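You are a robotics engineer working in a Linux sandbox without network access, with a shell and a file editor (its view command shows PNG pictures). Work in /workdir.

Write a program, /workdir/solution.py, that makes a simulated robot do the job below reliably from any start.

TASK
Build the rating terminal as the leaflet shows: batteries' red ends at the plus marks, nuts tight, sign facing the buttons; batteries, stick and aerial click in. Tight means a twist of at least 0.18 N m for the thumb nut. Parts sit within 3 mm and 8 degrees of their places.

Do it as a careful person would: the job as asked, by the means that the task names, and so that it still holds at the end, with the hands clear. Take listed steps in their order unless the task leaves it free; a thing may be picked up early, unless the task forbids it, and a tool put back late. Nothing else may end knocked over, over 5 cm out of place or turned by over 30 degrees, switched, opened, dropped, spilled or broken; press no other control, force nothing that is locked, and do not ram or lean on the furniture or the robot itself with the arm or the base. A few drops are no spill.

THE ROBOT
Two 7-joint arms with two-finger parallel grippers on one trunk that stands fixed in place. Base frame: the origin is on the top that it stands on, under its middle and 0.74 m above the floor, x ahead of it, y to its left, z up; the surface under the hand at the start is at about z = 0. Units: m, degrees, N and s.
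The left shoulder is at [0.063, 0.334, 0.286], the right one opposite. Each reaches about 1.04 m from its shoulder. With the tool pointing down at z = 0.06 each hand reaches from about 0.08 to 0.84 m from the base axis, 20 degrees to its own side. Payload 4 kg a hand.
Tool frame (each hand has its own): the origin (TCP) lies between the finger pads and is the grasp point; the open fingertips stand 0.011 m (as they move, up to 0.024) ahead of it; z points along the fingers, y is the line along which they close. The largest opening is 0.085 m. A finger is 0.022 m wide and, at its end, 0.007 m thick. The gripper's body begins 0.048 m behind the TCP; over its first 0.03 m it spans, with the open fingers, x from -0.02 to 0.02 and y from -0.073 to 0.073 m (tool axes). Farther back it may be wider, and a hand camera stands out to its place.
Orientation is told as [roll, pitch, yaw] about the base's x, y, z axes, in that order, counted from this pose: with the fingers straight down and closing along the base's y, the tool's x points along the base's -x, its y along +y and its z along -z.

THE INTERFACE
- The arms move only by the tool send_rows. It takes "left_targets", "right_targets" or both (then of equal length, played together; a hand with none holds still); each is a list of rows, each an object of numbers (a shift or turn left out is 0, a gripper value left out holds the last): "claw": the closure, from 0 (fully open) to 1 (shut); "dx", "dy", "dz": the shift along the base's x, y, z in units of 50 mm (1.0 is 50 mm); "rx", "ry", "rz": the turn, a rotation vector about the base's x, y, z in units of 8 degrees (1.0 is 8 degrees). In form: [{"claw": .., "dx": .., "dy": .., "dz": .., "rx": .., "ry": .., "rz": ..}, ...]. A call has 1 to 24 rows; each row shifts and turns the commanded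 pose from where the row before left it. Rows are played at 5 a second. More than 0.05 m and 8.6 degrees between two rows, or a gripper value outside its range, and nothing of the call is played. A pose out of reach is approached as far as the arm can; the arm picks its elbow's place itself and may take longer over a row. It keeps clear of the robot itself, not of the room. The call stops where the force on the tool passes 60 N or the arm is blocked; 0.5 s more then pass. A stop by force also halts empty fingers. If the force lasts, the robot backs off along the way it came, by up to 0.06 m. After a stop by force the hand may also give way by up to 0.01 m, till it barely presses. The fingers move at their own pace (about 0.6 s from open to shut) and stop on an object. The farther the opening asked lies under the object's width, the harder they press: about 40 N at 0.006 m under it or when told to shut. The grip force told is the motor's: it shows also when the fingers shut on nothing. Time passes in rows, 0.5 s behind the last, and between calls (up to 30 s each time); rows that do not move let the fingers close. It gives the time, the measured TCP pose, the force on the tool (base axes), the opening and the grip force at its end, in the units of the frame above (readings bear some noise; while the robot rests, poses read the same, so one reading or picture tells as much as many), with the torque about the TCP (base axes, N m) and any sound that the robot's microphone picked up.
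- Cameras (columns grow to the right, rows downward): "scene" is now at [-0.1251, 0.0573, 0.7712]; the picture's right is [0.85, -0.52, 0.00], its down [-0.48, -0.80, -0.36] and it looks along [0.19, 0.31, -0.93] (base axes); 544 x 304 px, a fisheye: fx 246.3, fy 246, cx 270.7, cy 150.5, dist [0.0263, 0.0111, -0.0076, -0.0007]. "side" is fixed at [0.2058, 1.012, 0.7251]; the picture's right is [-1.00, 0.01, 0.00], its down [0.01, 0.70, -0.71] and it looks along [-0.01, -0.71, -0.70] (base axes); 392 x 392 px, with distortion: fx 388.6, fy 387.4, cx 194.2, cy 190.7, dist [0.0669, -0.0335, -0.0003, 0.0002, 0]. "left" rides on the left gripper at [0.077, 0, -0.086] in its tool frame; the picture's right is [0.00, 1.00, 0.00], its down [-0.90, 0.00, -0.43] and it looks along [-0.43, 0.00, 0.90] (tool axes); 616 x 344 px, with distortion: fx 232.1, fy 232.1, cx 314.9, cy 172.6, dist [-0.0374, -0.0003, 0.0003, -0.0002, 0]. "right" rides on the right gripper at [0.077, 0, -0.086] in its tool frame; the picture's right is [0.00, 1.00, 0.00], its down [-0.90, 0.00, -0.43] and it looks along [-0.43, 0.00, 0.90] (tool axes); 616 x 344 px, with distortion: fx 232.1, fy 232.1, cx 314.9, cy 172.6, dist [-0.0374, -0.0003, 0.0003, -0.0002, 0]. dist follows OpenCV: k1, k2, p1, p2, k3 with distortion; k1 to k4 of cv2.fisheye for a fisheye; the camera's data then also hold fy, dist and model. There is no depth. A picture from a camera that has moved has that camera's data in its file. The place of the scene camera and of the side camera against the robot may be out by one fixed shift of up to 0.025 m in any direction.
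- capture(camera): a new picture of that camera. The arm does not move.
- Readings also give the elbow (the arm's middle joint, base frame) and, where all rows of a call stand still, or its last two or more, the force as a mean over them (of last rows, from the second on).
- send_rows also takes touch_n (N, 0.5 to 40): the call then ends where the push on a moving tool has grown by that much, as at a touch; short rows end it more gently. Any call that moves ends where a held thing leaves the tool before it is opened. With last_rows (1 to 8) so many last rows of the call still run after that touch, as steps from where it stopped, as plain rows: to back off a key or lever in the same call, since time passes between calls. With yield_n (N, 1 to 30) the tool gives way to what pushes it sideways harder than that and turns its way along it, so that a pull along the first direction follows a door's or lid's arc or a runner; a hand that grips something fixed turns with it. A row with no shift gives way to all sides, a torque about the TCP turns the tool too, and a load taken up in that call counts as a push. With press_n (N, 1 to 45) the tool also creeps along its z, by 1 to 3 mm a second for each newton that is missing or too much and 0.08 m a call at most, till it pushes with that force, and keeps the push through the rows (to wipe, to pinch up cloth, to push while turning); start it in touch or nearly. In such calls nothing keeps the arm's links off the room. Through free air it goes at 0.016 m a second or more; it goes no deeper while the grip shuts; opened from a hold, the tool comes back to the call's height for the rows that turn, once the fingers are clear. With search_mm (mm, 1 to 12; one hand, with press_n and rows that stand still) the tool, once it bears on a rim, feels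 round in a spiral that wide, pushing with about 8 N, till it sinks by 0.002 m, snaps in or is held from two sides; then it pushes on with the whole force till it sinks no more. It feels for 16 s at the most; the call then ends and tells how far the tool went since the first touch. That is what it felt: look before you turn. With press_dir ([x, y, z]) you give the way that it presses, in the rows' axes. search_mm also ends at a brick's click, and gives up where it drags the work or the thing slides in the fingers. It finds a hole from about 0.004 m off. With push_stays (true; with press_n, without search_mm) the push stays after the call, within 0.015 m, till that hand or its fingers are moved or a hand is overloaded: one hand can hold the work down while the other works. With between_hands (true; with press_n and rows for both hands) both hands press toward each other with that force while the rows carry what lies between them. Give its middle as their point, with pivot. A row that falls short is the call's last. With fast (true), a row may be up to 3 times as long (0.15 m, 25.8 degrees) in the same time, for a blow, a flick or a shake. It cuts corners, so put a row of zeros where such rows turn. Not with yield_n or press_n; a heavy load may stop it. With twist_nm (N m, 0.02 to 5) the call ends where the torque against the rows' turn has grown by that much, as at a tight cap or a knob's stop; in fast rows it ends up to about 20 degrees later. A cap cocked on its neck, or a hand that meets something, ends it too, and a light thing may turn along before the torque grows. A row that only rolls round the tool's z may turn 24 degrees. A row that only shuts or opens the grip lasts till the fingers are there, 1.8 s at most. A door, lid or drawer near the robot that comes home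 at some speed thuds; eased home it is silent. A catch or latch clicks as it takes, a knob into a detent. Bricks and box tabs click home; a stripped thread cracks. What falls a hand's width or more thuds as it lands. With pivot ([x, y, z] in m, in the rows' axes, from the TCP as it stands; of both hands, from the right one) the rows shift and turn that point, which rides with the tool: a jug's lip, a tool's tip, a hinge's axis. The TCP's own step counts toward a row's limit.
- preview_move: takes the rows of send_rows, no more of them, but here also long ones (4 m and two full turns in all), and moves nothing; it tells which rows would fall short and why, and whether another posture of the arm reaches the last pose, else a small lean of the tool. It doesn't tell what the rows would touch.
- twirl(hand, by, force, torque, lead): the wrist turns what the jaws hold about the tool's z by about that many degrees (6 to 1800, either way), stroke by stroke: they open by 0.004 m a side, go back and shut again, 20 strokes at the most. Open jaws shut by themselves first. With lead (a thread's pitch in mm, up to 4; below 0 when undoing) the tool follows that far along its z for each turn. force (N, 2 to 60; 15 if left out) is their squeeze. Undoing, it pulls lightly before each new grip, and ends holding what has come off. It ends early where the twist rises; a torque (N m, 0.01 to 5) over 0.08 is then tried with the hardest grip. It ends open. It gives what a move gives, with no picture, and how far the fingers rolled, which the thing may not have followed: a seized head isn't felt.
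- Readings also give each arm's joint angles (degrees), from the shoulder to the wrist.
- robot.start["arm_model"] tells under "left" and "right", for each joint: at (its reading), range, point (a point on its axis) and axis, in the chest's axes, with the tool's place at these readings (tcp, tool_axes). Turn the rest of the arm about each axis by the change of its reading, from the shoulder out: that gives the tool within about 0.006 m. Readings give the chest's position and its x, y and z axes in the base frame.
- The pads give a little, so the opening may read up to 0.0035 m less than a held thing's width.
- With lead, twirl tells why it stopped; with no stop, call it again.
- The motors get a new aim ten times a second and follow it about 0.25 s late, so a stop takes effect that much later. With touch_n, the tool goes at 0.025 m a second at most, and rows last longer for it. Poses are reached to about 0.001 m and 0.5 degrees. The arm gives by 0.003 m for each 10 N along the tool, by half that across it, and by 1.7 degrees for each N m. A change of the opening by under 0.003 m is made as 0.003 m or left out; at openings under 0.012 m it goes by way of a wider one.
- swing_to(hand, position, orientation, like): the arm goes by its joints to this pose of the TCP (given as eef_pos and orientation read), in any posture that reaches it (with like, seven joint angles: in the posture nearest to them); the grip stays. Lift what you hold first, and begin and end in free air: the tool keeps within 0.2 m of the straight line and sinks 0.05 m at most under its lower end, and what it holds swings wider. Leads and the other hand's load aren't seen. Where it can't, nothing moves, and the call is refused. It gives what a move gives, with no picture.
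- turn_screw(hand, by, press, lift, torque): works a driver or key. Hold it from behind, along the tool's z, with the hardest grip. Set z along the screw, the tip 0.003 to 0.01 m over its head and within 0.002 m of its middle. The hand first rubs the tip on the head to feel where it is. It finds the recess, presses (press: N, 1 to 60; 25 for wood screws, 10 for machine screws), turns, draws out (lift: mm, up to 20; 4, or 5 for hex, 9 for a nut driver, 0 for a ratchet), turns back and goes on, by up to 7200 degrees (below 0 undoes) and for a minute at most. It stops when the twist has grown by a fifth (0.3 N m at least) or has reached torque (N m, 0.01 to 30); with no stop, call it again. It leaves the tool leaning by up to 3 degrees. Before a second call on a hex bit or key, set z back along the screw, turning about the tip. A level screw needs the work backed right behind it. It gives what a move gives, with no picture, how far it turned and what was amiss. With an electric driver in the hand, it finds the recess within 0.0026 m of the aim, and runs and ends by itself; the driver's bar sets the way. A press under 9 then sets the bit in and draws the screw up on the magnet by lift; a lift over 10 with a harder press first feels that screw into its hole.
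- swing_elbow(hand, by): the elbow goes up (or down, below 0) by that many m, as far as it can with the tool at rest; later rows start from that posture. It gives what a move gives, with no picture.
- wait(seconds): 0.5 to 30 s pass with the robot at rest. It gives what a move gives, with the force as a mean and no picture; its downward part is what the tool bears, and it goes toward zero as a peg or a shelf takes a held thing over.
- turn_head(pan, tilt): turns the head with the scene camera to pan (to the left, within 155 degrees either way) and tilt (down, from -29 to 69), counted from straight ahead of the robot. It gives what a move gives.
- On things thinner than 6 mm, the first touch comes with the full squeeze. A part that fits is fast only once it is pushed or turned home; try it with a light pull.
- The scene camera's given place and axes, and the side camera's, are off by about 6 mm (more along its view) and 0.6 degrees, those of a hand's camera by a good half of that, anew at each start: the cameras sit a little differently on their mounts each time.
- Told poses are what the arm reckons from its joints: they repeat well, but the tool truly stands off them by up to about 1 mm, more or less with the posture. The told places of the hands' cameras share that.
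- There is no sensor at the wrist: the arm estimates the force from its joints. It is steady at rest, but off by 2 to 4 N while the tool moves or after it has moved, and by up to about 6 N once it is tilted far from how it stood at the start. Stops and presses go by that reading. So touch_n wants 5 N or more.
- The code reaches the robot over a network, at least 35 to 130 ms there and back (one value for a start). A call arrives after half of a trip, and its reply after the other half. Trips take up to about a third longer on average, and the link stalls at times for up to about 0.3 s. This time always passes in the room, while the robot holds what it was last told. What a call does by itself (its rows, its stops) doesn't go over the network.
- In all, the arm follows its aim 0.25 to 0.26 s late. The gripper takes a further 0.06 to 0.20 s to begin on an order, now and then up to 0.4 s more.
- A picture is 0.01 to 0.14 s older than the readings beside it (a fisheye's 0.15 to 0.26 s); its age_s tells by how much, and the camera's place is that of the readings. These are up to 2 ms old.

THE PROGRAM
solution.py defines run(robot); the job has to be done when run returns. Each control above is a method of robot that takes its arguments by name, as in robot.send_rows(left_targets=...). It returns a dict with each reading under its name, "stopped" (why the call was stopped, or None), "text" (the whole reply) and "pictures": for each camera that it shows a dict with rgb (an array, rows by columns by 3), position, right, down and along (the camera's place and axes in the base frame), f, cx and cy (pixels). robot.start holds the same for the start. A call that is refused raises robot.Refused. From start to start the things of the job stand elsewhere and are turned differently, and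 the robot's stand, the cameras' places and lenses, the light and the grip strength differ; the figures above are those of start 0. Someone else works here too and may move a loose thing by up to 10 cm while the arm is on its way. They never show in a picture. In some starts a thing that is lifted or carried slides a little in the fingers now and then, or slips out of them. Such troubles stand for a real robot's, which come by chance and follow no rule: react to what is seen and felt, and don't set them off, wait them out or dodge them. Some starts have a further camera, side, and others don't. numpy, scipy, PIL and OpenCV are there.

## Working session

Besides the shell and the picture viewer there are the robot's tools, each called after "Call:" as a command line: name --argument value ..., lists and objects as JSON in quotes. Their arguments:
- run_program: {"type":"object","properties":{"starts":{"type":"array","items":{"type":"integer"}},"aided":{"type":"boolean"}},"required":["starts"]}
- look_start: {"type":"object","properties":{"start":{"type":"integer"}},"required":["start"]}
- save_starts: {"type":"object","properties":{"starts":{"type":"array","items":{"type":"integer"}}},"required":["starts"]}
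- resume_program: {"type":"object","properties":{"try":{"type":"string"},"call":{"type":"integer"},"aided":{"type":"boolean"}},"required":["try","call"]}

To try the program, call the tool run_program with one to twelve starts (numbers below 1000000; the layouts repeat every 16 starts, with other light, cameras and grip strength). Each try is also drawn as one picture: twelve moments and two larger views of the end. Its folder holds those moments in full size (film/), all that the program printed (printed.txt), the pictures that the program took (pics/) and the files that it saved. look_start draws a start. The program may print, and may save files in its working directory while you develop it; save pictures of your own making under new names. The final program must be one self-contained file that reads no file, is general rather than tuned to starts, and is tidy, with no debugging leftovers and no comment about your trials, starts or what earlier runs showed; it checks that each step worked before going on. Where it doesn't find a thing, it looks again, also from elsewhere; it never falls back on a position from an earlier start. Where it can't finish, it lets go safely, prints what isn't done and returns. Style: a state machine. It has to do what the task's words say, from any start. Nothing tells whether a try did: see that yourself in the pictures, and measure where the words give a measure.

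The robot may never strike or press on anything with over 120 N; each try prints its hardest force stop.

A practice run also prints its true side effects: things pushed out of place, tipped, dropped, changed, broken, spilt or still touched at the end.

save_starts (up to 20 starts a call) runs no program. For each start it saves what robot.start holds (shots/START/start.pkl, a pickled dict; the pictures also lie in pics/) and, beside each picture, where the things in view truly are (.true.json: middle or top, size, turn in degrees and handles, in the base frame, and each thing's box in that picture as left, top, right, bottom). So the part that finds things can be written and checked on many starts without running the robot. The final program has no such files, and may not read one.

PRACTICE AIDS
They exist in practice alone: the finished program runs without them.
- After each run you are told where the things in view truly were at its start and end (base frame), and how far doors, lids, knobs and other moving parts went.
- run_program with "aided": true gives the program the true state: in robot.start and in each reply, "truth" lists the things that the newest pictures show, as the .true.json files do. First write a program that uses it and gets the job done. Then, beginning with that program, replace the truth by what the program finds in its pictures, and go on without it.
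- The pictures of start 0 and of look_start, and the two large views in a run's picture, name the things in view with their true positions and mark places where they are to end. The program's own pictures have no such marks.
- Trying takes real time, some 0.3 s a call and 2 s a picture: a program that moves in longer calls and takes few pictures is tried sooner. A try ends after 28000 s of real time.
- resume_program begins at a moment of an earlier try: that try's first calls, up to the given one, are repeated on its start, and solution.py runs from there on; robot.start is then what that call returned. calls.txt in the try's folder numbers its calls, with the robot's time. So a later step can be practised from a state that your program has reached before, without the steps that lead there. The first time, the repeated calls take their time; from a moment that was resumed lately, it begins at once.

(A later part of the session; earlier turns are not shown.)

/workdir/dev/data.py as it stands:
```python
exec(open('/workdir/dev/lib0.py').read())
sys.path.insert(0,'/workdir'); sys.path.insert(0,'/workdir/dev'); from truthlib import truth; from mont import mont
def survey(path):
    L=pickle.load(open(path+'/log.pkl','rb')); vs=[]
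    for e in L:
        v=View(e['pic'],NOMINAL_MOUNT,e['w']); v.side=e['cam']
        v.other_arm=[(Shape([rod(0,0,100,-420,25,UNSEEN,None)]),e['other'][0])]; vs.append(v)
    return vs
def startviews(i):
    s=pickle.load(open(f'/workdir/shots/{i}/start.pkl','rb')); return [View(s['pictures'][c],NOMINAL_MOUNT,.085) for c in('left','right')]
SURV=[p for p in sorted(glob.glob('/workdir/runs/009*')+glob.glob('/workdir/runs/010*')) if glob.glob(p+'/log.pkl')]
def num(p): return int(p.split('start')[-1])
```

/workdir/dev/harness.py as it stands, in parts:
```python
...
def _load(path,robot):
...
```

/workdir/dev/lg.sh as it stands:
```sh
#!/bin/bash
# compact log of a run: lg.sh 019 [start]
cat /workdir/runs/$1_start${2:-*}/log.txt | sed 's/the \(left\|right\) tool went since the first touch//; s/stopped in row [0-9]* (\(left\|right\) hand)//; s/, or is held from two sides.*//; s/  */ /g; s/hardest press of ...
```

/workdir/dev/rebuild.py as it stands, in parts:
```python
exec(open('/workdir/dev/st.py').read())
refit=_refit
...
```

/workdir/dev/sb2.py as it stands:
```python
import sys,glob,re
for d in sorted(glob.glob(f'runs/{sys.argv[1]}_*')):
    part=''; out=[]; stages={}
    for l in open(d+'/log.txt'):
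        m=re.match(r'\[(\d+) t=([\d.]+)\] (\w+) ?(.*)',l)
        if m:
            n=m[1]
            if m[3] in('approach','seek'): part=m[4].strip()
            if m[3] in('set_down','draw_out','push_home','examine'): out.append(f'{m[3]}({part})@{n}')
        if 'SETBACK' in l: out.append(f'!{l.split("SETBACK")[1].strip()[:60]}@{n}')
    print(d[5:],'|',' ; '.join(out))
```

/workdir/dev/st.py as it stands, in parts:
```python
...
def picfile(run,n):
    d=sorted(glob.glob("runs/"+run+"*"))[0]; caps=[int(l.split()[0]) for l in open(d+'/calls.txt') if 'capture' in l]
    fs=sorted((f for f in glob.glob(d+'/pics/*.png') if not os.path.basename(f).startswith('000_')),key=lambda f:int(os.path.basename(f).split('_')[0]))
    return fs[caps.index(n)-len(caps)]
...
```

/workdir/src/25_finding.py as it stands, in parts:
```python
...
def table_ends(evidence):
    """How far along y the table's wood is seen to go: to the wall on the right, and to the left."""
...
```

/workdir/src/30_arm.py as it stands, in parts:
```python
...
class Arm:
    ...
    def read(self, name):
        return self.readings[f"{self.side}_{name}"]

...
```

Call:
run_program --starts '[179,187,188,189,190,191,192,193,194,195,204,211]'

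```text
start 179: the program ran to its end; ended at 1182 s after 651 calls; force stops 0; side effects: none; picture: runs/069_start179/film.png
truly, at the start (base frame, m): terminal case middle [0.242, 0.405, 0.022], turned -100.0 degrees; switch board middle [0.396, 0.703, 0.02], turned -89.0 degrees; face plate middle [0.209, 0.749, 0.025], turned -172.0 degrees; one-star button middle [0.215, 0.025, 0.02], turned -90.0 degrees; two-star button middle [0.107, 0.253, 0.015], turned 16.0 degrees; three-star button middle [0.088, -0.053, 0.015], turned -139.0 degrees; four-star button middle [0.215, 0.125, 0.02], turned -90.0 degrees; five-star button middle [0.025, 0.151, 0.015], turned 33.0 degrees; counter sign middle [0.38, 0.075, 0.05], turned -90.0 degrees; battery middle [0.412, 0.267, 0.007], turned -108.0 degrees; battery middle [0.368, 0.337, 0.007], turned -83.0 degrees; battery middle [0.452, 0.032, 0.007], turned -25.0 degrees; thumb nut middle [0.323, 0.12, 0.019], turned -90.0 degrees; thumb nut middle [0.326, -0.021, 0.019], turned -106.0 degrees; memory stick middle [0.37, 0.165, 0.025], turned -90.0 degrees; aerial middle [0.37, -0.015, 0.052], turned -90.0 degrees
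truly, at the end (base frame, m): terminal case middle [0.24, 0.405, 0.022], turned -99.0 degrees; switch board middle [0.206, 0.411, 0.018], turned -99.0 degrees; face plate middle [0.24, 0.405, 0.04], turned -99.0 degrees; one-star button middle [0.22, 0.494, 0.032], turned 81.0 degrees; two-star button middle [0.213, 0.452, 0.032], turned 127.0 degrees; three-star button middle [0.206, 0.411, 0.032], turned -13.0 degrees; four-star button middle [0.199, 0.369, 0.032], turned -40.0 degrees; five-star button middle [0.193, 0.328, 0.032], turned 24.0 degrees; counter sign middle [0.284, 0.398, 0.074], turned -99.0 degrees; battery middle [0.265, 0.333, 0.019], turned -100.0 degrees; battery middle [0.286, 0.465, 0.019], turned -98.0 degrees; battery middle [0.276, 0.399, 0.019], turned -100.0 degrees; thumb nut middle [0.258, 0.288, 0.041], turned -53.0 degrees; thumb nut middle [0.294, 0.511, 0.041], turned -115.0 degrees; memory stick middle [0.295, 0.465, 0.06], turned -100.0 degrees; aerial middle [0.275, 0.332, 0.078], turned -129.0 degrees
The terminal is built.
fitted 15 time 1182.4

start 187: the program ran to its end; ended at 1291 s after 758 calls; force stops 0; side effects: none; picture: runs/069_start187/film.png
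truly, at the start (base frame, m): terminal case middle [0.269, 0.263, 0.022], turned -96.0 degrees; switch board middle [0.313, 0.62, 0.02], turned -77.0 degrees; face plate middle [0.117, 0.61, 0.024], turned -44.0 degrees; one-star button middle [0.215, -0.075, 0.02], turned -90.0 degrees; two-star button middle [0.09, 0.135, 0.015], turned -52.0 degrees; three-star button middle [0.146, -0.118, 0.015], turned 88.0 degrees; four-star button middle [0.215, 0.025, 0.02], turned -90.0 degrees; five-star button middle [0.074, 0.045, 0.015], turned 83.0 degrees; counter sign middle [0.38, -0.025, 0.05], turned -90.0 degrees; battery middle [0.42, -0.142, 0.013], turned 153.0 degrees; battery middle [0.437, -0.091, 0.007], turned -45.0 degrees; battery middle [0.308, -0.18, 0.007], turned 76.0 degrees; thumb nut middle [0.323, 0.02, 0.019], turned -90.0 degrees; thumb nut middle [0.301, -0.103, 0.019], turned 51.0 degrees; memory stick middle [0.37, 0.065, 0.025], turned -90.0 degrees; aerial middle [0.37, -0.115, 0.052], turned -90.0 degrees
truly, at the end (base frame, m): terminal case middle [0.269, 0.263, 0.022], turned -96.0 degrees; switch board middle [0.235, 0.267, 0.018], turned -96.0 degrees; face plate middle [0.269, 0.264, 0.04], turned -97.0 degrees; one-star button middle [0.245, 0.351, 0.032], turned 24.0 degrees; two-star button middle [0.24, 0.309, 0.032], turned -73.0 degrees; three-star button middle [0.236, 0.267, 0.032], turned 97.0 degrees; four-star button middle [0.231, 0.226, 0.032], turned -96.0 degrees; five-star button middle [0.226, 0.184, 0.032], turned 92.0 degrees; counter sign middle [0.315, 0.259, 0.074], turned -97.0 degrees; battery middle [0.312, 0.326, 0.019], turned -95.0 degrees; battery middle [0.297, 0.192, 0.019], turned -97.0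 degrees; battery middle [0.305, 0.259, 0.019], turned -97.0 degrees; thumb nut middle [0.292, 0.147, 0.041], turned -97.0 degrees; thumb nut middle [0.317, 0.371, 0.041], turned 37.0 degrees; memory stick middle [0.323, 0.325, 0.06], turned -97.0 degrees; aerial middle [0.307, 0.192, 0.078], turned -53.0 degrees
The terminal is built.
fitted 15 time 1290.7

start 188: the program ran to its end; ended at 1324 s after 759 calls; force stops 0; side effects: none; picture: runs/069_start188/film.png
truly, at the start (base frame, m): terminal case middle [0.255, 0.341, 0.022], turned 180.0 degrees; switch board middle [0.265, 0.623, 0.02], turned -91.0 degrees; face plate middle [0.097, 0.599, 0.024], turned -75.0 degrees; one-star button middle [0.215, 0.025, 0.02], turned -90.0 degrees; two-star button middle [0.205, 0.217, 0.015], turned -27.0 degrees; three-star button middle [0.121, -0.041, 0.015], turned 144.0 degrees; four-star button middle [0.135, 0.187, 0.015], turned -16.0 degrees; five-star button middle [0.035, 0.079, 0.015], turned -98.0 degrees; counter sign middle [0.38, 0.075, 0.05], turned -90.0 degrees; battery middle [0.253, -0.09, 0.007], turned 42.0 degrees; battery middle [0.425, 0.103, 0.007], turned 106.0 degrees; battery middle [0.441, -0.023, 0.007], turned 30.0 degrees; thumb nut middle [0.323, 0.095, 0.019], turned 21.0 degrees; thumb nut middle [0.306, -0.022, 0.019], turned 116.0 degrees; memory stick middle [0.37, 0.165, 0.025], turned -90.0 degrees; aerial middle [0.37, -0.015, 0.052], turned -90.0 degrees
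truly, at the end (base frame, m): terminal case middle [0.305, 0.341, 0.022], turned -155.0 degrees; switch board middle [0.291, 0.372, 0.018], turned 25.0 degrees; face plate middle [0.305, 0.341, 0.04], turned -155.0 degrees; one-star button middle [0.368, 0.406, 0.032], turned 9.0 degrees; two-star button middle [0.329, 0.389, 0.032], turned -70.0 degrees; three-star button middle [0.291, 0.372, 0.032], turned -102.0 degrees; four-star button middle [0.253, 0.355, 0.032], turned 54.0 degrees; five-star button middle [0.215, 0.337, 0.032], turned 155.0 degrees; counter sign middle [0.325, 0.298, 0.073], turned -155.0 degrees; battery middle [0.381, 0.336, 0.019], turned -157.0 degrees; battery middle [0.26, 0.28, 0.019], turned -155.0 degrees; battery middle [0.32, 0.308, 0.019], turned -155.0 degrees; thumb nut middle [0.218, 0.261, 0.041], turned 46.0 degrees; thumb nut middle [0.423, 0.356, 0.041], turned -73.0 degrees; memory stick middle [0.386, 0.327, 0.06], turned -156.0 degrees; aerial middle [0.264, 0.271, 0.078], turned -96.0 degrees
The terminal is built.
fitted 15 time 1323.8

start 189: the program ran to its end; ended at 1335 s after 766 calls; force stops 0; side effects: none; picture: runs/069_start189/film.png
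truly, at the start (base frame, m): terminal case middle [0.281, 0.27, 0.022], turned -84.0 degrees; switch board middle [0.321, 0.583, 0.02], turned -98.0 degrees; face plate middle [0.195, 0.601, 0.024], turned -98.0 degrees; one-star button middle [0.233, -0.101, 0.02], turned -90.0 degrees; two-star button middle [0.064, 0.191, 0.015], turned -126.0 degrees; three-star button middle [0.122, -0.09, 0.015], turned -127.0 degrees; four-star button middle [0.234, -0.001, 0.02], turned -90.0 degrees; five-star button middle [0.043, 0.097, 0.015], turned -51.0 degrees; counter sign middle [0.398, -0.052, 0.05], turned -90.0 degrees; battery middle [0.471, 0.058, 0.007], turned 94.0 degrees; battery middle [0.158, -0.191, 0.007], turned -127.0 degrees; battery middle [0.152, 0.077, 0.007], turned -126.0 degrees; thumb nut middle [0.348, 0.086, 0.012], turned 179.0 degrees; thumb nut middle [0.341, -0.097, 0.019], turned -90.0 degrees; memory stick middle [0.389, 0.038, 0.025], turned -90.0 degrees; aerial middle [0.388, -0.142, 0.052], turned -90.0 degrees
truly, at the end (base frame, m): terminal case middle [0.281, 0.27, 0.022], turned -84.0 degrees; switch board middle [0.248, 0.267, 0.018], turned -84.0 degrees; face plate middle [0.281, 0.27, 0.04], turned -84.0 degrees; one-star button middle [0.238, 0.35, 0.032], turned 36.0 degrees; two-star button middle [0.243, 0.308, 0.032], turned -89.0 degrees; three-star button middle [0.248, 0.266, 0.032], turned -90.0 degrees; four-star button middle [0.252, 0.225, 0.032], turned -84.0 degrees; five-star button middle [0.257, 0.183, 0.032], turned -75.0 degrees; counter sign middle [0.327, 0.275, 0.074], turned -84.0 degrees; battery middle [0.317, 0.274, 0.019], turned -83.0 degrees; battery middle [0.324, 0.208, 0.019],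 turned -82.0 degrees; battery middle [0.31, 0.341, 0.019], turned -84.0 degrees; thumb nut middle [0.329, 0.162, 0.041], turned 166.0 degrees; thumb nut middle [0.304, 0.387, 0.041], turned -139.0 degrees; memory stick middle [0.319, 0.342, 0.06], turned -84.0 degrees; aerial middle [0.334, 0.209, 0.078], turned -55.0 degrees
The terminal is built.
fitted 15 time 1335.4

start 190: the program ran to its end; ended at 1235 s after 710 calls; force stops 0; side effects: none; picture: runs/069_start190/film.png
truly, at the start (base frame, m): terminal case middle [0.252, 0.167, 0.022], turned -91.0 degrees; switch board middle [0.362, 0.482, 0.02], turned -85.0 degrees; face plate middle [0.235, 0.471, 0.024], turned -85.0 degrees; one-star button middle [0.21, -0.26, 0.016], turned 8.0 degrees; two-star button middle [0.039, 0.121, 0.015], turned 122.0 degrees; three-star button middle [0.178, -0.323, 0.015], turned -170.0 degrees; four-star button middle [0.215, -0.075, 0.02], turned -90.0 degrees; five-star button middle [0.07, -0.128, 0.015], turned 123.0 degrees; counter sign middle [0.38, -0.125, 0.05], turned -90.0 degrees; battery middle [0.455, -0.133, 0.007], turned -131.0 degrees; battery middle [0.467, -0.08, 0.007], turned 67.0 degrees; battery middle [0.128, -0.093, 0.007], turned 104.0 degrees; thumb nut middle [0.317, -0.065, 0.019], turned 11.0 degrees; thumb nut middle [0.291, -0.214, 0.019], turned 92.0 degrees; memory stick middle [0.37, -0.035, 0.025], turned -90.0 degrees; aerial middle [0.37, -0.215, 0.052], turned -90.0 degrees
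truly, at the end (base frame, m): terminal case middle [0.252, 0.167, 0.022], turned -91.0 degrees; switch board middle [0.218, 0.168, 0.018], turned -91.0 degrees; face plate middle [0.252, 0.167, 0.04], turned -91.0 degrees; one-star button middle [0.22, 0.252, 0.032], turned -108.0 degrees; two-star button middle [0.219, 0.21, 0.032], turned 105.0 degrees; three-star button middle [0.218, 0.168, 0.032], turned 6.0 degrees; four-star button middle [0.218, 0.126, 0.032], turned -76.0 degrees; five-star button middle [0.217, 0.084, 0.032], turned 152.0 degrees; counter sign middle [0.298, 0.166, 0.074], turned -91.0 degrees; battery middle [0.288, 0.167, 0.019], turned -92.0 degrees; battery middle [0.287, 0.1, 0.019], turned -92.0 degrees; battery middle [0.289, 0.234, 0.019], turned -90.0 degrees; thumb nut middle [0.29, 0.28, 0.041], turned 24.0 degrees; thumb nut middle [0.286, 0.054, 0.041], turned 106.0 degrees; memory stick middle [0.299, 0.234, 0.06], turned -90.0 degrees; aerial middle [0.297, 0.099, 0.078], turned -45.0 degrees
The terminal is built.
fitted 15 time 1234.8

start 191: the program ran to its end; ended at 1185 s after 665 calls; force stops 0; side effects: none; picture: runs/069_start191/film.png
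truly, at the start (base frame, m): terminal case middle [0.273, 0.259, 0.022], turned -86.0 degrees; switch board middle [0.383, 0.571, 0.02], turned -95.0 degrees; face plate middle [0.23, 0.583, 0.024], turned 85.0 degrees; one-star button middle [0.094, -0.006, 0.015], turned -46.0 degrees; two-star button middle [0.232, 0.062, 0.02], turned -91.0 degrees; three-star button middle [0.113, -0.105, 0.015], turned -22.0 degrees; four-star button middle [0.053, 0.117, 0.015], turned -28.0 degrees; five-star button middle [0.231, -0.038, 0.02], turned -91.0 degrees; counter sign middle [0.396, -0.039, 0.05], turned -91.0 degrees; battery middle [0.147, 0.14, 0.007], turned -147.0 degrees; battery middle [0.393, 0.233, 0.007], turned -17.0 degrees; battery middle [0.39, 0.175, 0.007], turned -48.0 degrees; thumb nut middle [0.34, 0.006, 0.019], turned -91.0 degrees; thumb nut middle [0.339, -0.084, 0.019], turned -91.0 degrees; memory stick middle [0.387, 0.051, 0.025], turned -91.0 degrees; aerial middle [0.386, -0.129, 0.052], turned -91.0 degrees
truly, at the end (base frame, m): terminal case middle [0.272, 0.258, 0.022], turned -86.0 degrees; switch board middle [0.239, 0.256, 0.018], turned -86.0 degrees; face plate middle [0.272, 0.258, 0.04], turned -86.0 degrees; one-star button middle [0.233, 0.34, 0.032], turned 123.0 degrees; two-star button middle [0.236, 0.299, 0.032], turned -70.0 degrees; three-star button middle [0.239, 0.257, 0.032], turned 11.0 degrees; four-star button middle [0.241, 0.215, 0.032], turned -40.0 degrees; five-star button middle [0.244, 0.173, 0.032], turned -86.0 degrees; counter sign middle [0.32, 0.261, 0.073], turned -86.0 degrees; battery middle [0.304, 0.327, 0.019], turned -86.0 degrees; battery middle [0.313, 0.193, 0.019], turned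 -87.0 degrees; thumb nut middle [0.316, 0.148, 0.041], turned -103.0 degrees; thumb nut middle [0.301, 0.373, 0.041], turned -99.0 degrees; memory stick middle [0.313, 0.329, 0.06], turned -86.0 degrees; aerial middle [0.323, 0.195, 0.078], turned -57.0 degrees; plate rest middle [0.298, 0.579, 0.007], turned -95.0 degrees
The terminal is built.
fitted 15 time 1184.6

start 192: the program ran to its end; ended at 1174 s after 654 calls; force stops 0; side effects: none; picture: runs/069_start192/film.png
truly, at the start (base frame, m): terminal case middle [0.303, 0.271, 0.022], turned -71.0 degrees; switch board middle [0.373, 0.579, 0.02], turned -92.0 degrees; face plate middle [0.183, 0.601, 0.024], turned -153.0 degrees; one-star button middle [0.114, -0.076, 0.015], turned -27.0 degrees; two-star button middle [0.145, 0.188, 0.015], turned 175.0 degrees; three-star button middle [0.215, -0.125, 0.02], turned -90.0 degrees; four-star button middle [0.087, 0.032, 0.015], turned 72.0 degrees; five-star button middle [0.215, -0.025, 0.02], turned -90.0 degrees; counter sign middle [0.38, -0.025, 0.05], turned -90.0 degrees; battery middle [0.138, 0.246, 0.007], turned -24.0 degrees; battery middle [0.397, 0.06, 0.019], turned 98.0 degrees; battery middle [0.194, -0.188, 0.007], turned -90.0 degrees; thumb nut middle [0.281, 0.02, 0.019], turned -9.0 degrees; thumb nut middle [0.296, -0.053, 0.019], turned -127.0 degrees; memory stick middle [0.37, 0.065, 0.025], turned -90.0 degrees; aerial middle [0.37, -0.115, 0.052], turned -90.0 degrees
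truly, at the end (base frame, m): terminal case middle [0.302, 0.271, 0.022], turned -71.0 degrees; switch board middle [0.27, 0.259, 0.018], turned -71.0 degrees; face plate middle [0.302, 0.27, 0.04], turned -72.0 degrees; one-star button middle [0.243, 0.339, 0.032], turned 66.0 degrees; two-star button middle [0.256, 0.299, 0.032], turned 162.0 degrees; three-star button middle [0.27, 0.259, 0.032], turned -86.0 degrees; four-star button middle [0.283, 0.22, 0.032], turned 106.0 degrees; five-star button middle [0.297, 0.18, 0.032], turned -86.0 degrees; counter sign middle [0.346, 0.285, 0.074], turned -72.0 degrees; battery middle [0.315, 0.346, 0.019], turned -71.0 degrees; battery middle [0.336, 0.282, 0.019], turned -72.0 degrees; battery middle [0.358, 0.218, 0.019], turned -70.0 degrees; thumb nut middle [0.372, 0.175, 0.041], turned 11.0 degrees; thumb nut middle [0.3, 0.389, 0.041], turned -54.0 degrees; memory stick middle [0.324, 0.349, 0.06], turned -72.0 degrees; aerial middle [0.367, 0.221, 0.078], turned -57.0 degrees
The terminal is built.
fitted 15 time 1173.9

start 193: the program ran to its end; ended at 1304 s after 762 calls; force stops 0; side effects: none; picture: runs/069_start193/film.png
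truly, at the start (base frame, m): terminal case middle [0.245, 0.266, 0.022], turned -88.0 degrees; switch board middle [0.308, 0.558, 0.02], turned -116.0 degrees; face plate middle [0.203, 0.642, 0.024], turned -112.0 degrees; one-star button middle [0.083, -0.002, 0.015], turned 107.0 degrees; two-star button middle [0.226, 0.083, 0.02], turned -93.0 degrees; three-star button middle [0.101, -0.161, 0.015], turned -85.0 degrees; four-star button middle [0.224, 0.033, 0.02], turned -93.0 degrees; five-star button middle [0.222, -0.017, 0.02], turned -93.0 degrees; counter sign middle [0.386, -0.024, 0.05], turned -93.0 degrees; battery middle [0.122, 0.116, 0.007], turned -52.0 degrees; battery middle [0.455, -0.046, 0.007], turned 30.0 degrees; battery middle [0.345, 0.069, 0.019], turned -97.0 degrees; thumb nut middle [0.296, 0.056, 0.019], turned -142.0 degrees; thumb nut middle [0.232, -0.11, 0.019], turned -101.0 degrees; memory stick middle [0.381, 0.066, 0.025], turned -93.0 degrees; aerial middle [0.372, -0.114, 0.052], turned -93.0 degrees
truly, at the end (base frame, m): terminal case middle [0.251, 0.264, 0.022], turned -93.0 degrees; switch board middle [0.217, 0.265, 0.018], turned -93.0 degrees; face plate middle [0.251, 0.263, 0.04], turned -93.0 degrees; one-star button middle [0.221, 0.349, 0.032], turned 60.0 degrees; two-star button middle [0.219, 0.307, 0.032], turned -80.0 degrees; three-star button middle [0.217, 0.265, 0.032], turned 138.0 degrees; four-star button middle [0.215, 0.223, 0.032], turned -80.0 degrees; five-star button middle [0.213, 0.181, 0.032], turned -80.0 degrees; counter sign middle [0.298, 0.261, 0.074], turned -93.0 degrees; battery middle [0.284, 0.195, 0.019], turned -92.0 degrees; battery middle [0.287, 0.262, 0.019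], turned -93.0 degrees; battery middle [0.291, 0.329, 0.019], turned -92.0 degrees; thumb nut middle [0.281, 0.149, 0.041], turned 169.0 degrees; thumb nut middle [0.293, 0.374, 0.041], turned -117.0 degrees; memory stick middle [0.301, 0.327, 0.06], turned -94.0 degrees; aerial middle [0.293, 0.193, 0.078], turned -51.0 degrees
The terminal is built.
fitted 15 time 1303.9

start 194: the program ran to its end; ended at 1185 s after 646 calls; force stops 0; side effects: none; picture: runs/069_start194/film.png
truly, at the start (base frame, m): terminal case middle [0.253, 0.193, 0.022], turned 11.0 degrees; switch board middle [0.356, 0.427, 0.02], turned -75.0 degrees; face plate middle [0.227, 0.464, 0.023], turned 107.0 degrees; one-star button middle [0.169, -0.078, 0.015], turned 69.0 degrees; two-star button middle [0.236, -0.061, 0.02], turned -90.0 degrees; three-star button middle [0.196, -0.251, 0.015], turned 166.0 degrees; four-star button middle [0.236, -0.111, 0.02], turned -90.0 degrees; five-star button middle [0.236, -0.161, 0.02], turned -90.0 degrees; counter sign middle [0.401, -0.16, 0.05], turned -90.0 degrees; battery middle [0.128, -0.029, 0.007], turned 24.0 degrees; battery middle [0.117, -0.225, 0.007], turned 34.0 degrees; battery middle [0.353, -0.317, 0.007], turned -18.0 degrees; thumb nut middle [0.344, -0.116, 0.019], turned -90.0 degrees; thumb nut middle [0.305, -0.231, 0.019], turned 25.0 degrees; memory stick middle [0.391, -0.071, 0.025], turned -90.0 degrees; aerial middle [0.391, -0.251, 0.052], turned -90.0 degrees
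truly, at the end (base frame, m): terminal case middle [0.253, 0.179, 0.022], turned 22.0 degrees; switch board middle [0.266, 0.148, 0.018], turned -158.0 degrees; face plate middle [0.252, 0.179, 0.04], turned 23.0 degrees; one-star button middle [0.188, 0.116, 0.032], turned 77.0 degrees; two-star button middle [0.227, 0.132, 0.032], turned -81.0 degrees; three-star button middle [0.265, 0.148, 0.032], turned 162.0 degrees; four-star button middle [0.304, 0.164, 0.032], turned -55.0 degrees; five-star button middle [0.343, 0.179, 0.032], turned -38.0 degrees; counter sign middle [0.234, 0.221, 0.074], turned 23.0 degrees; battery middle [0.239, 0.212, 0.019], turned 23.0 degrees; battery middle [0.177, 0.187, 0.019], turned 22.0 degrees; battery middle [0.301, 0.238, 0.019], turned 22.0 degrees; thumb nut middle [0.135, 0.17, 0.041], turned -58.0 degrees; thumb nut middle [0.344, 0.255, 0.041], turned 126.0 degrees; memory stick middle [0.173, 0.195, 0.06], turned 22.0 degrees; aerial middle [0.297, 0.247, 0.078], turned -37.0 degrees
The terminal is built.
fitted 15 time 1185.1

start 195: the program ran to its end; ended at 1218 s after 691 calls; force stops 0; side effects: none; picture: runs/069_start195/film.png
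truly, at the start (base frame, m): terminal case middle [0.242, 0.405, 0.022], turned -100.0 degrees; switch board middle [0.396, 0.703, 0.02], turned -89.0 degrees; face plate middle [0.209, 0.75, 0.025], turned -172.0 degrees; one-star button middle [0.215, 0.025, 0.02], turned -90.0 degrees; two-star button middle [0.107, 0.253, 0.015], turned 16.0 degrees; three-star button middle [0.088, -0.053, 0.015], turned -139.0 degrees; four-star button middle [0.215, 0.125, 0.02], turned -90.0 degrees; five-star button middle [0.025, 0.151, 0.015], turned 33.0 degrees; counter sign middle [0.38, 0.075, 0.05], turned -90.0 degrees; battery middle [0.412, 0.267, 0.007], turned -107.0 degrees; battery middle [0.368, 0.337, 0.007], turned -83.0 degrees; battery middle [0.452, 0.032, 0.007], turned -25.0 degrees; thumb nut middle [0.323, 0.12, 0.019], turned -90.0 degrees; thumb nut middle [0.326, -0.021, 0.019], turned -106.0 degrees; memory stick middle [0.37, 0.165, 0.025], turned -90.0 degrees; aerial middle [0.37, -0.015, 0.052], turned -90.0 degrees
truly, at the end (base frame, m): terminal case middle [0.242, 0.405, 0.022], turned -100.0 degrees; switch board middle [0.209, 0.41, 0.018], turned -100.0 degrees; face plate middle [0.242, 0.405, 0.04], turned -100.0 degrees; one-star button middle [0.223, 0.494, 0.032], turned 80.0 degrees; two-star button middle [0.216, 0.452, 0.032], turned 125.0 degrees; three-star button middle [0.209, 0.411, 0.032], turned 1.0 degrees; four-star button middle [0.201, 0.37, 0.032], turned -114.0 degrees; five-star button middle [0.194, 0.328, 0.032], turned 23.0 degrees; counter sign middle [0.287, 0.397, 0.074], turned -100.0 degrees; battery middle [0.289, 0.464, 0.019], turned -100.0 degrees; battery middle [0.266, 0.332, 0.019], turned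 -101.0 degrees; battery middle [0.278, 0.398, 0.019], turned -99.0 degrees; thumb nut middle [0.257, 0.287, 0.041], turned -83.0 degrees; thumb nut middle [0.298, 0.509, 0.041], turned -7.0 degrees; memory stick middle [0.299, 0.463, 0.06], turned -100.0 degrees; aerial middle [0.275, 0.331, 0.078], turned -86.0 degrees
The terminal is built.
fitted 15 time 1217.6

start 204: the program ran to its end; ended at 1244 s after 707 calls; force stops 0; side effects: none; picture: runs/069_start204/film.png
truly, at the start (base frame, m): terminal case middle [0.255, 0.341, 0.022], turned 180.0 degrees; switch board middle [0.265, 0.623, 0.02], turned -91.0 degrees; face plate middle [0.097, 0.599, 0.024], turned -75.0 degrees; one-star button middle [0.215, 0.025, 0.02], turned -90.0 degrees; two-star button middle [0.205, 0.217, 0.015], turned -27.0 degrees; three-star button middle [0.121, -0.041, 0.015], turned 144.0 degrees; four-star button middle [0.135, 0.187, 0.015], turned -16.0 degrees; five-star button middle [0.035, 0.079, 0.015], turned -98.0 degrees; counter sign middle [0.38, 0.075, 0.05], turned -90.0 degrees; battery middle [0.253, -0.09, 0.007], turned 42.0 degrees; battery middle [0.425, 0.103, 0.007], turned 106.0 degrees; battery middle [0.441, -0.023, 0.007], turned 30.0 degrees; thumb nut middle [0.323, 0.095, 0.019], turned 21.0 degrees; thumb nut middle [0.306, -0.022, 0.019], turned 116.0 degrees; memory stick middle [0.37, 0.165, 0.025], turned -90.0 degrees; aerial middle [0.37, -0.015, 0.052], turned -90.0 degrees
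truly, at the end (base frame, m): terminal case middle [0.305, 0.339, 0.022], turned -156.0 degrees; switch board middle [0.291, 0.37, 0.018], turned 24.0 degrees; face plate middle [0.305, 0.338, 0.04], turned -156.0 degrees; one-star button middle [0.367, 0.405, 0.032], turned -6.0 degrees; two-star button middle [0.329, 0.387, 0.032], turned -72.0 degrees; three-star button middle [0.291, 0.37, 0.032], turned -131.0 degrees; four-star button middle [0.252, 0.353, 0.032], turned 38.0 degrees; five-star button middle [0.214, 0.335, 0.032], turned 151.0 degrees; counter sign middle [0.325, 0.296, 0.074], turned -156.0 degrees; battery middle [0.381, 0.334, 0.019], turned -155.0 degrees; battery middle [0.259, 0.278, 0.019], turned -155.0 degrees; battery middle [0.32, 0.306, 0.019], turned -156.0 degrees; thumb nut middle [0.217, 0.259, 0.041], turned 92.0 degrees; thumb nut middle [0.423, 0.353, 0.041], turned -77.0 degrees; memory stick middle [0.386, 0.325, 0.06], turned -155.0 degrees; aerial middle [0.263, 0.269, 0.078], turned -65.0 degrees
The terminal is built.
fitted 15 time 1243.7

start 211: the program ran to its end; ended at 1181 s after 668 calls; force stops 0; side effects: none; picture: runs/069_start211/film.png
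truly, at the start (base frame, m): terminal case middle [0.242, 0.405, 0.022], turned -100.0 degrees; switch board middle [0.396, 0.703, 0.02], turned -89.0 degrees; face plate middle [0.209, 0.749, 0.025], turned -172.0 degrees; one-star button middle [0.215, 0.025, 0.02], turned -90.0 degrees; two-star button middle [0.107, 0.253, 0.015], turned 16.0 degrees; three-star button middle [0.088, -0.053, 0.015], turned -139.0 degrees; four-star button middle [0.215, 0.125, 0.02], turned -90.0 degrees; five-star button middle [0.025, 0.151, 0.015], turned 33.0 degrees; counter sign middle [0.38, 0.075, 0.05], turned -90.0 degrees; battery middle [0.412, 0.267, 0.007], turned -108.0 degrees; battery middle [0.368, 0.337, 0.007], turned -83.0 degrees; battery middle [0.452, 0.032, 0.007], turned -25.0 degrees; thumb nut middle [0.323, 0.12, 0.019], turned -90.0 degrees; thumb nut middle [0.326, -0.021, 0.019], turned -106.0 degrees; memory stick middle [0.37, 0.165, 0.025], turned -90.0 degrees; aerial middle [0.37, -0.015, 0.052], turned -90.0 degrees
truly, at the end (base frame, m): terminal case middle [0.241, 0.404, 0.022], turned -100.0 degrees; switch board middle [0.208, 0.41, 0.018], turned -100.0 degrees; face plate middle [0.242, 0.405, 0.04], turned -100.0 degrees; one-star button middle [0.222, 0.493, 0.032], turned 104.0 degrees; two-star button middle [0.215, 0.451, 0.032], turned 111.0 degrees; three-star button middle [0.208, 0.41, 0.032], turned 2.0 degrees; four-star button middle [0.201, 0.369, 0.032], turned -114.0 degrees; five-star button middle [0.193, 0.327, 0.032], turned 23.0 degrees; counter sign middle [0.288, 0.397, 0.074], turned -100.0 degrees; battery middle [0.265, 0.332, 0.019], turned -101.0 degrees; battery middle [0.288, 0.464, 0.019],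 turned -99.0 degrees; battery middle [0.277, 0.398, 0.019], turned -100.0 degrees; thumb nut middle [0.258, 0.286, 0.041], turned -88.0 degrees; thumb nut middle [0.296, 0.509, 0.041], turned -146.0 degrees; memory stick middle [0.299, 0.464, 0.06], turned -100.0 degrees; aerial middle [0.276, 0.331, 0.078], turned -144.0 degrees
The terminal is built.
fitted 15 time 1181.3
```

```bash
cd /workdir
python dev/sb2.py 069; echo; grep -c "leant\|blocked" runs/069_*/log.txt | tr '\n' ' '; echo; grep -c "heard: snap" runs/069_*/log.txt | tr '\n' ' '; echo; cat > /tmp/w.py <<'E'
exec(open('/workdir/dev/st.py').read())
for d in sorted(glob.glob('runs/069_*')):
    j=_load(sorted(glob.glob(d+'/states/*calibrate*'))[0],None)[0]
    e=np.array([eval(l[l.index("('r'"):])[1] for l in open(d+'/elbow.txt') if "('r'" in l])
    print(d[5:],int(d.split('start')[1])%16,round(j.right_end,3),'elbow min y',e[:,1].min())
E
python /tmp/w.py; grep -n "inspect\|approach face\|approach switch" runs/069_start191/log.txt
```

```text
069_start179 | set_down(thumb nut)@435
069_start187 | !stopped in row 16 (right hand): the held thing left the tool@101 ; !stopped in row 3 (right hand): the held thing left the tool;@134 ; set_down(battery)@173
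069_start188 | set_down(battery)@179 ; !stopped in row 7 (right hand): the held thing left the tool;@399 ; !the aerial did not go in@667
069_start189 | !the battery is not in the hand@134 ; set_down(thumb nut)@543 ; set_down(thumb nut)@579
069_start190 | !stopped in row 1 (left hand): the held thing left the tool; @214 ; !stopped in row 1 (left hand): the held thing left the tool; @349
069_start191 | 
069_start192 | 
069_start193 | !the switch board was not found@87 ; !the battery is no longer where it was@237
069_start194 | 
069_start195 | set_down(thumb nut)@444
069_start204 | set_down(battery)@171
069_start211 | set_down(thumb nut)@435

runs/069_start179/log.txt:0 runs/069_start187/log.txt:0 runs/069_start188/log.txt:0 runs/069_start189/log.txt:0 runs/069_start190/log.txt:0 runs/069_start191/log.txt:0 runs/069_start192/log.txt:0 runs/069_start193/log.txt:0 runs/069_start194/log.txt:0 runs/069_start195/log.txt:0 runs/069_start204/log.txt:0 runs/069_start211/log.txt:0 
runs/069_start179/log.txt:5 runs/069_start187/log.txt:5 runs/069_start188/log.txt:5 runs/069_start189/log.txt:5 runs/069_start190/log.txt:5 runs/069_start191/log.txt:5 runs/069_start192/log.txt:5 runs/069_start193/log.txt:5 runs/069_start194/log.txt:5 runs/069_start195/log.txt:5 runs/069_start204/log.txt:5 runs/069_start211/log.txt:5 
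069_start179 3 -0.422 elbow min y -0.335
069_start187 11 -0.526 elbow min y -0.3732
069_start188 12 -0.42 elbow min y -0.336
069_start189 13 -0.538 elbow min y -0.3811
069_start190 14 -0.622 elbow min y -0.411
069_start191 15 -0.522 elbow min y -0.3628
069_start192 0 -0.534 elbow min y -0.369
069_start193 1 -0.522 elbow min y -0.4558
069_start194 2 -0.618 elbow min y -0.3678
069_start195 3 -0.422 elbow min y -0.3359
069_start204 12 -0.434 elbow min y -0.335
069_start211 3 -0.422 elbow min y -0.3359
106:[200 t=272.9] approach switch board  
215:[415 t=521.5] inspect   
226:[421 t=526.6] approach face plate  
348:[653 t=1160.8] inspect   
```

```bash
cd /workdir; cat > /tmp/w.py <<'E'
exec(open('/workdir/dev/st.py').read())
d='runs/069_start193'
rows=[(int(l.split()[0]),l.split()[1],eval(l[l.index("('r'"):])) for l in open(d+'/elbow.txt') if "('r'" in l]
for n,c,r in rows:
    if r[1][1]<-.39: print(n,c,r[1:])
caps=[int(l.split()[0]) for l in open('runs/069_start191/calls.txt') if 'capture' in l and 415<int(l.split()[0])<=421]
cv2.imwrite('v/a.png',cv2.resize(np.hstack([cv2.imread(picfile('069_start191',n)) for n in caps[:2]]),None,fx=1.25,fy=1.25,interpolation=cv2.INTER_CUBIC))
E
python /tmp/w.py | head -30; W=160 bash dev/lg.sh 069 193 | grep -v "fit#" | head -60
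```

```text
106 send_rows ([0.0311, -0.4558, 0.686], [73.5, -18.5, 49.9, 118.1, 13.0, 62.7, 5.9])
108 swing_to ([0.0129, -0.4141, 0.696], [56.6, -13.7, 39.5, 117.9, 5.6, 61.4, 15.1])
[0 t=0.0] rise 
[2 t=1.8] survey 
 #3 swing l [ 38. 10. 59. 94. -9. 81. -158.] [ 1. 0. 1. 0. -0. -0. 0.] [-0.3 -0.1 -0.3]
 #4 swing l [ 27. 9. 45. 93. -6. 81. -162.] [-0. -0. -0. 0. -0. -0. 0.] [-0.4 0.1 -0.2]
 #5 swing l [ 12. 8. 27. 93. -3. 80. -165.] [ 2. 0. 3. 0. -0. 0. 1.] [-0.3 -0.1 -0.3]
 #6 swing l [ 1. 7. 13. 92. -2. 80. -167.] [ 4. 0. 4. 0. -1. -0. 1.] [-0.4 0. -0.2]
 #19 swing r [ 51. -1. 5. 110. 10. 63. -49.] [17. -1. 17. 1. 1. -0. -0.] [-0.4 0.1 -0.1]
 #20 swing r [ 38. -0. -7. 110. 10. 63. -49.] [30. -1. 29. 1. 1. -0. -1.] [-0.4 0.1 -0.1]
 #24 swing r [ 41. -6. 24. 114. 7. 60. -20.] [-1. 0. -1. -0. -0. 0. 0.] [-0. -0.2 0.1]
 #25 swing r [ 28. -5. 12. 114. 5. 59. -18.] [-1. 0. -1. -0. -0. 0. 0.] [-0. -0.2 0.2]
 #26 swing r [ 15. -4. 0. 114. 4. 59. -16.] [ 3. 0. 3. -0. 0. 0. -0.] [-0.1 -0.1 0.1]
 #39 swing l [ 6. -10. -14. 118. 2. 61. -21.] [-3. -0. -2. -0. -1. 0. 1.] [-0.3 -0.1 0.4]
 #40 swing l [ 24. -10. 1. 118. 6. 61. -26.] [ 1. -0. 1. -0. 0. 0. -0.] [-0.4 -0.1 0.2]
 #41 swing l [ 42. -11. 15. 119. 9. 62. -31.] [ 1. -0. 1. -0. 0. 0. -0.] [-0.4 -0. 0.4]
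 cpu 9
[44 t=47.9] calibrate 
 #46 swing l [ 32. -19. -26. 122. 2. 69. -57.] [-0. -0. 0. -0. -0. 0. 0.] [-0. 0.1 0.1]
 #47 swing l [ 14. -23. -35. 122. -4. 69. -47.] [-0. -0. 0. 0. 0. 0. 0.] [ 0.1 0.3 -0.2]
 #56 swing l [ 26. 10. 5. 133. -1. 37. 39.] [-1. -0. -1. -0. -0. 0. 1.] [0. 0.1 0.2]
 #57 swing l [ 15. 10. -8. 133. 2. 37. 35.] [ 2. -0. 2. -0. -1. 0. 2.] [0. 0.2 0.1]
 #65 swing l [ 18. 7. 3. 137. -1. 36. -115.] [ 0. -0. 1. 0. -0. -0. 1.] [0.1 0.4 0.2]
 #66 swing l [ 6. 7. -10. 137. 2. 36. -118.] [ 3. -0. 3. 0. -1. -0. 1.] [-0.1 0.4 -0. ]
 #67 swing l [ -9. 8. -27. 136. 7. 36. -123.] [-1. -0. -0. 0. -0. 0. 1.] [0. 0.4 0.1]
 #79 swing r [ 69. 54. -5. 53. 5. 74. -41.] [-0. 0. -1. -0. 1. 0. -0.] [-0.4 -0.3 -0.1]
 #80 swing r [ 74. 53. 7. 53. -6. 74. -36.] [-0. 0. -1. -1. 1. 0. -0.] [-0.3 -0.1 0.2]
 left [-0.15 -0.37 2.01] [ 0.08 0.01 -0.26] [ 0. 0. -0.5]
 right [-1.57 -2.38 -4.24] [-0.32 0.19 -0.13] [ 1.18 -1.18 -1.54]
 cpu 25
[87 t=120.7] find_parts 
 !! SETBACK the switch board was not found
 tray [301.55 -20.49 13.93] tip0
 case [245.01 265.46 22. ] tip0
 battery 
 battery 
 battery 
 switch board 
 red button 
 orange button 
 yellow button 
 teal button 
 green button 
 face plate [203.56 640.81 23.33] tip0
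 thumb nut 
 thumb nut 
 memory stick 
 aerial 
 sign 
 cpu 7
[87 t=120.7] recover 
[88 t=141.7] survey 
 #97 swing r [ 77. -1. -1. 110. 12. 73. -102.] [17. -0. 17. -0. 0. 1. -1.] [-0.4 0.1 0.4]
 #98 swing r [ 64. -0. -14. 110. 12. 73. -102.] [30. -1. 29. 0. 1. 1. -1.] [-0.3 0.1 0.3]
 #102 swing r [ 57. -0. 19. 110. 9. 61. -42.] [17. -0. 17. -0. 0. 1. 0.] [-0.1 0.4 0. ]
 #103 swing r [ 44. -0. 6. 109. 8. 61. -41.] [30. -1. 29. 1. 1. 0. -1.] [-0.4 0.5 -0.3]
 #104 swing r [ 27. 0. -11. 109. 8. 61. -41.] [47. -1. 46. 1. 1. 0. -1.] [-0.4 0.5 -0.4]
 #108 swing r [ 56. -14. 39. 118. 6. 61. 15.] [ 0. -0. 0. -0. -0. 0. -0.] [ 0.1 -0.1 -0.1]
 #109 swing r [ 43. -11. 30. 118. 2. 61. 20.] [-2. 0. -2. -0. -0. 0. -0.] [-0. 0.2 -0.3]
 #110 swing r [ 29. -10. 19. 118. -2. 61. 25.] [ 2. -0. 1. -0. 0. 0. -1.] [ 0.1 0.2 -0.2]
 #111 swing r [ 12. -9. 4. 117. -5. 61. 29.] [ 2. -0. 2. -0. 0. 0. -1.] [-0.2 0.2 0.7]
 cpu 11
```

View /workdir/v/a.png

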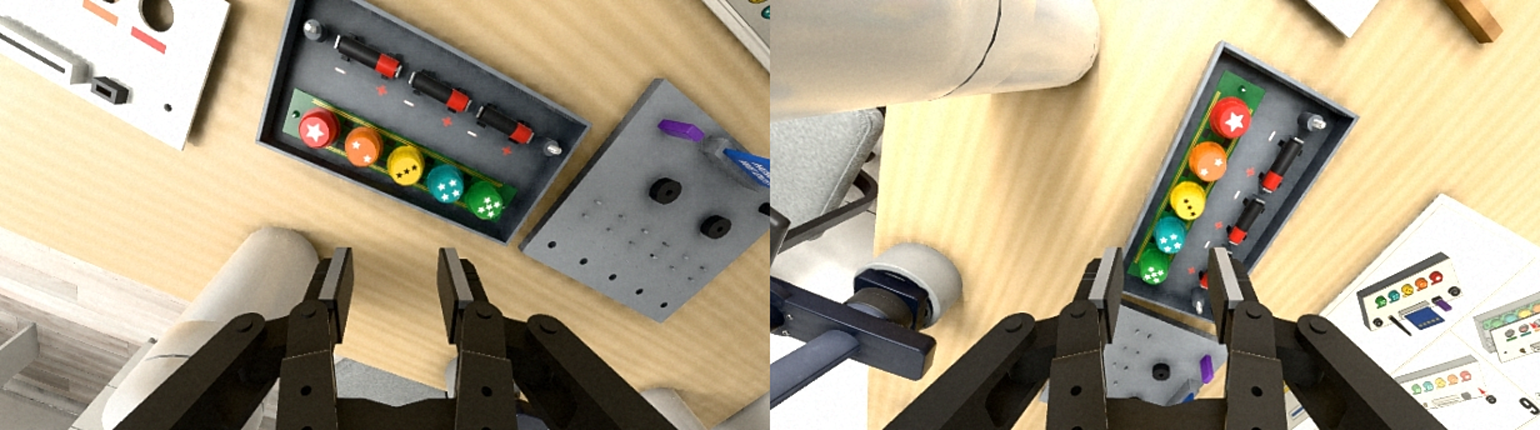

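```bash
cd /workdir && ls && wc -l src/*.py && grep -n "0.065\|0\.01\b" src/30_arm.py src/10_geometry.py src/15_models.py | head -40
```

```text
dev
keep
pics
runs
shots
solution.py
src
start0
truthlib.py
v
    16 src/00_head.py
   337 src/10_geometry.py
   127 src/15_models.py
   302 src/20_vision.py
   388 src/25_finding.py
   358 src/30_arm.py
   273 src/35_parts.py
   760 src/40_job.py
  2561 total
src/30_arm.py:119:        return np.maximum(np.maximum((0.13 - gaps) / 0.065, (30 - spare) / 28), 0), np.abs(postures[:, 2]) / 55
```

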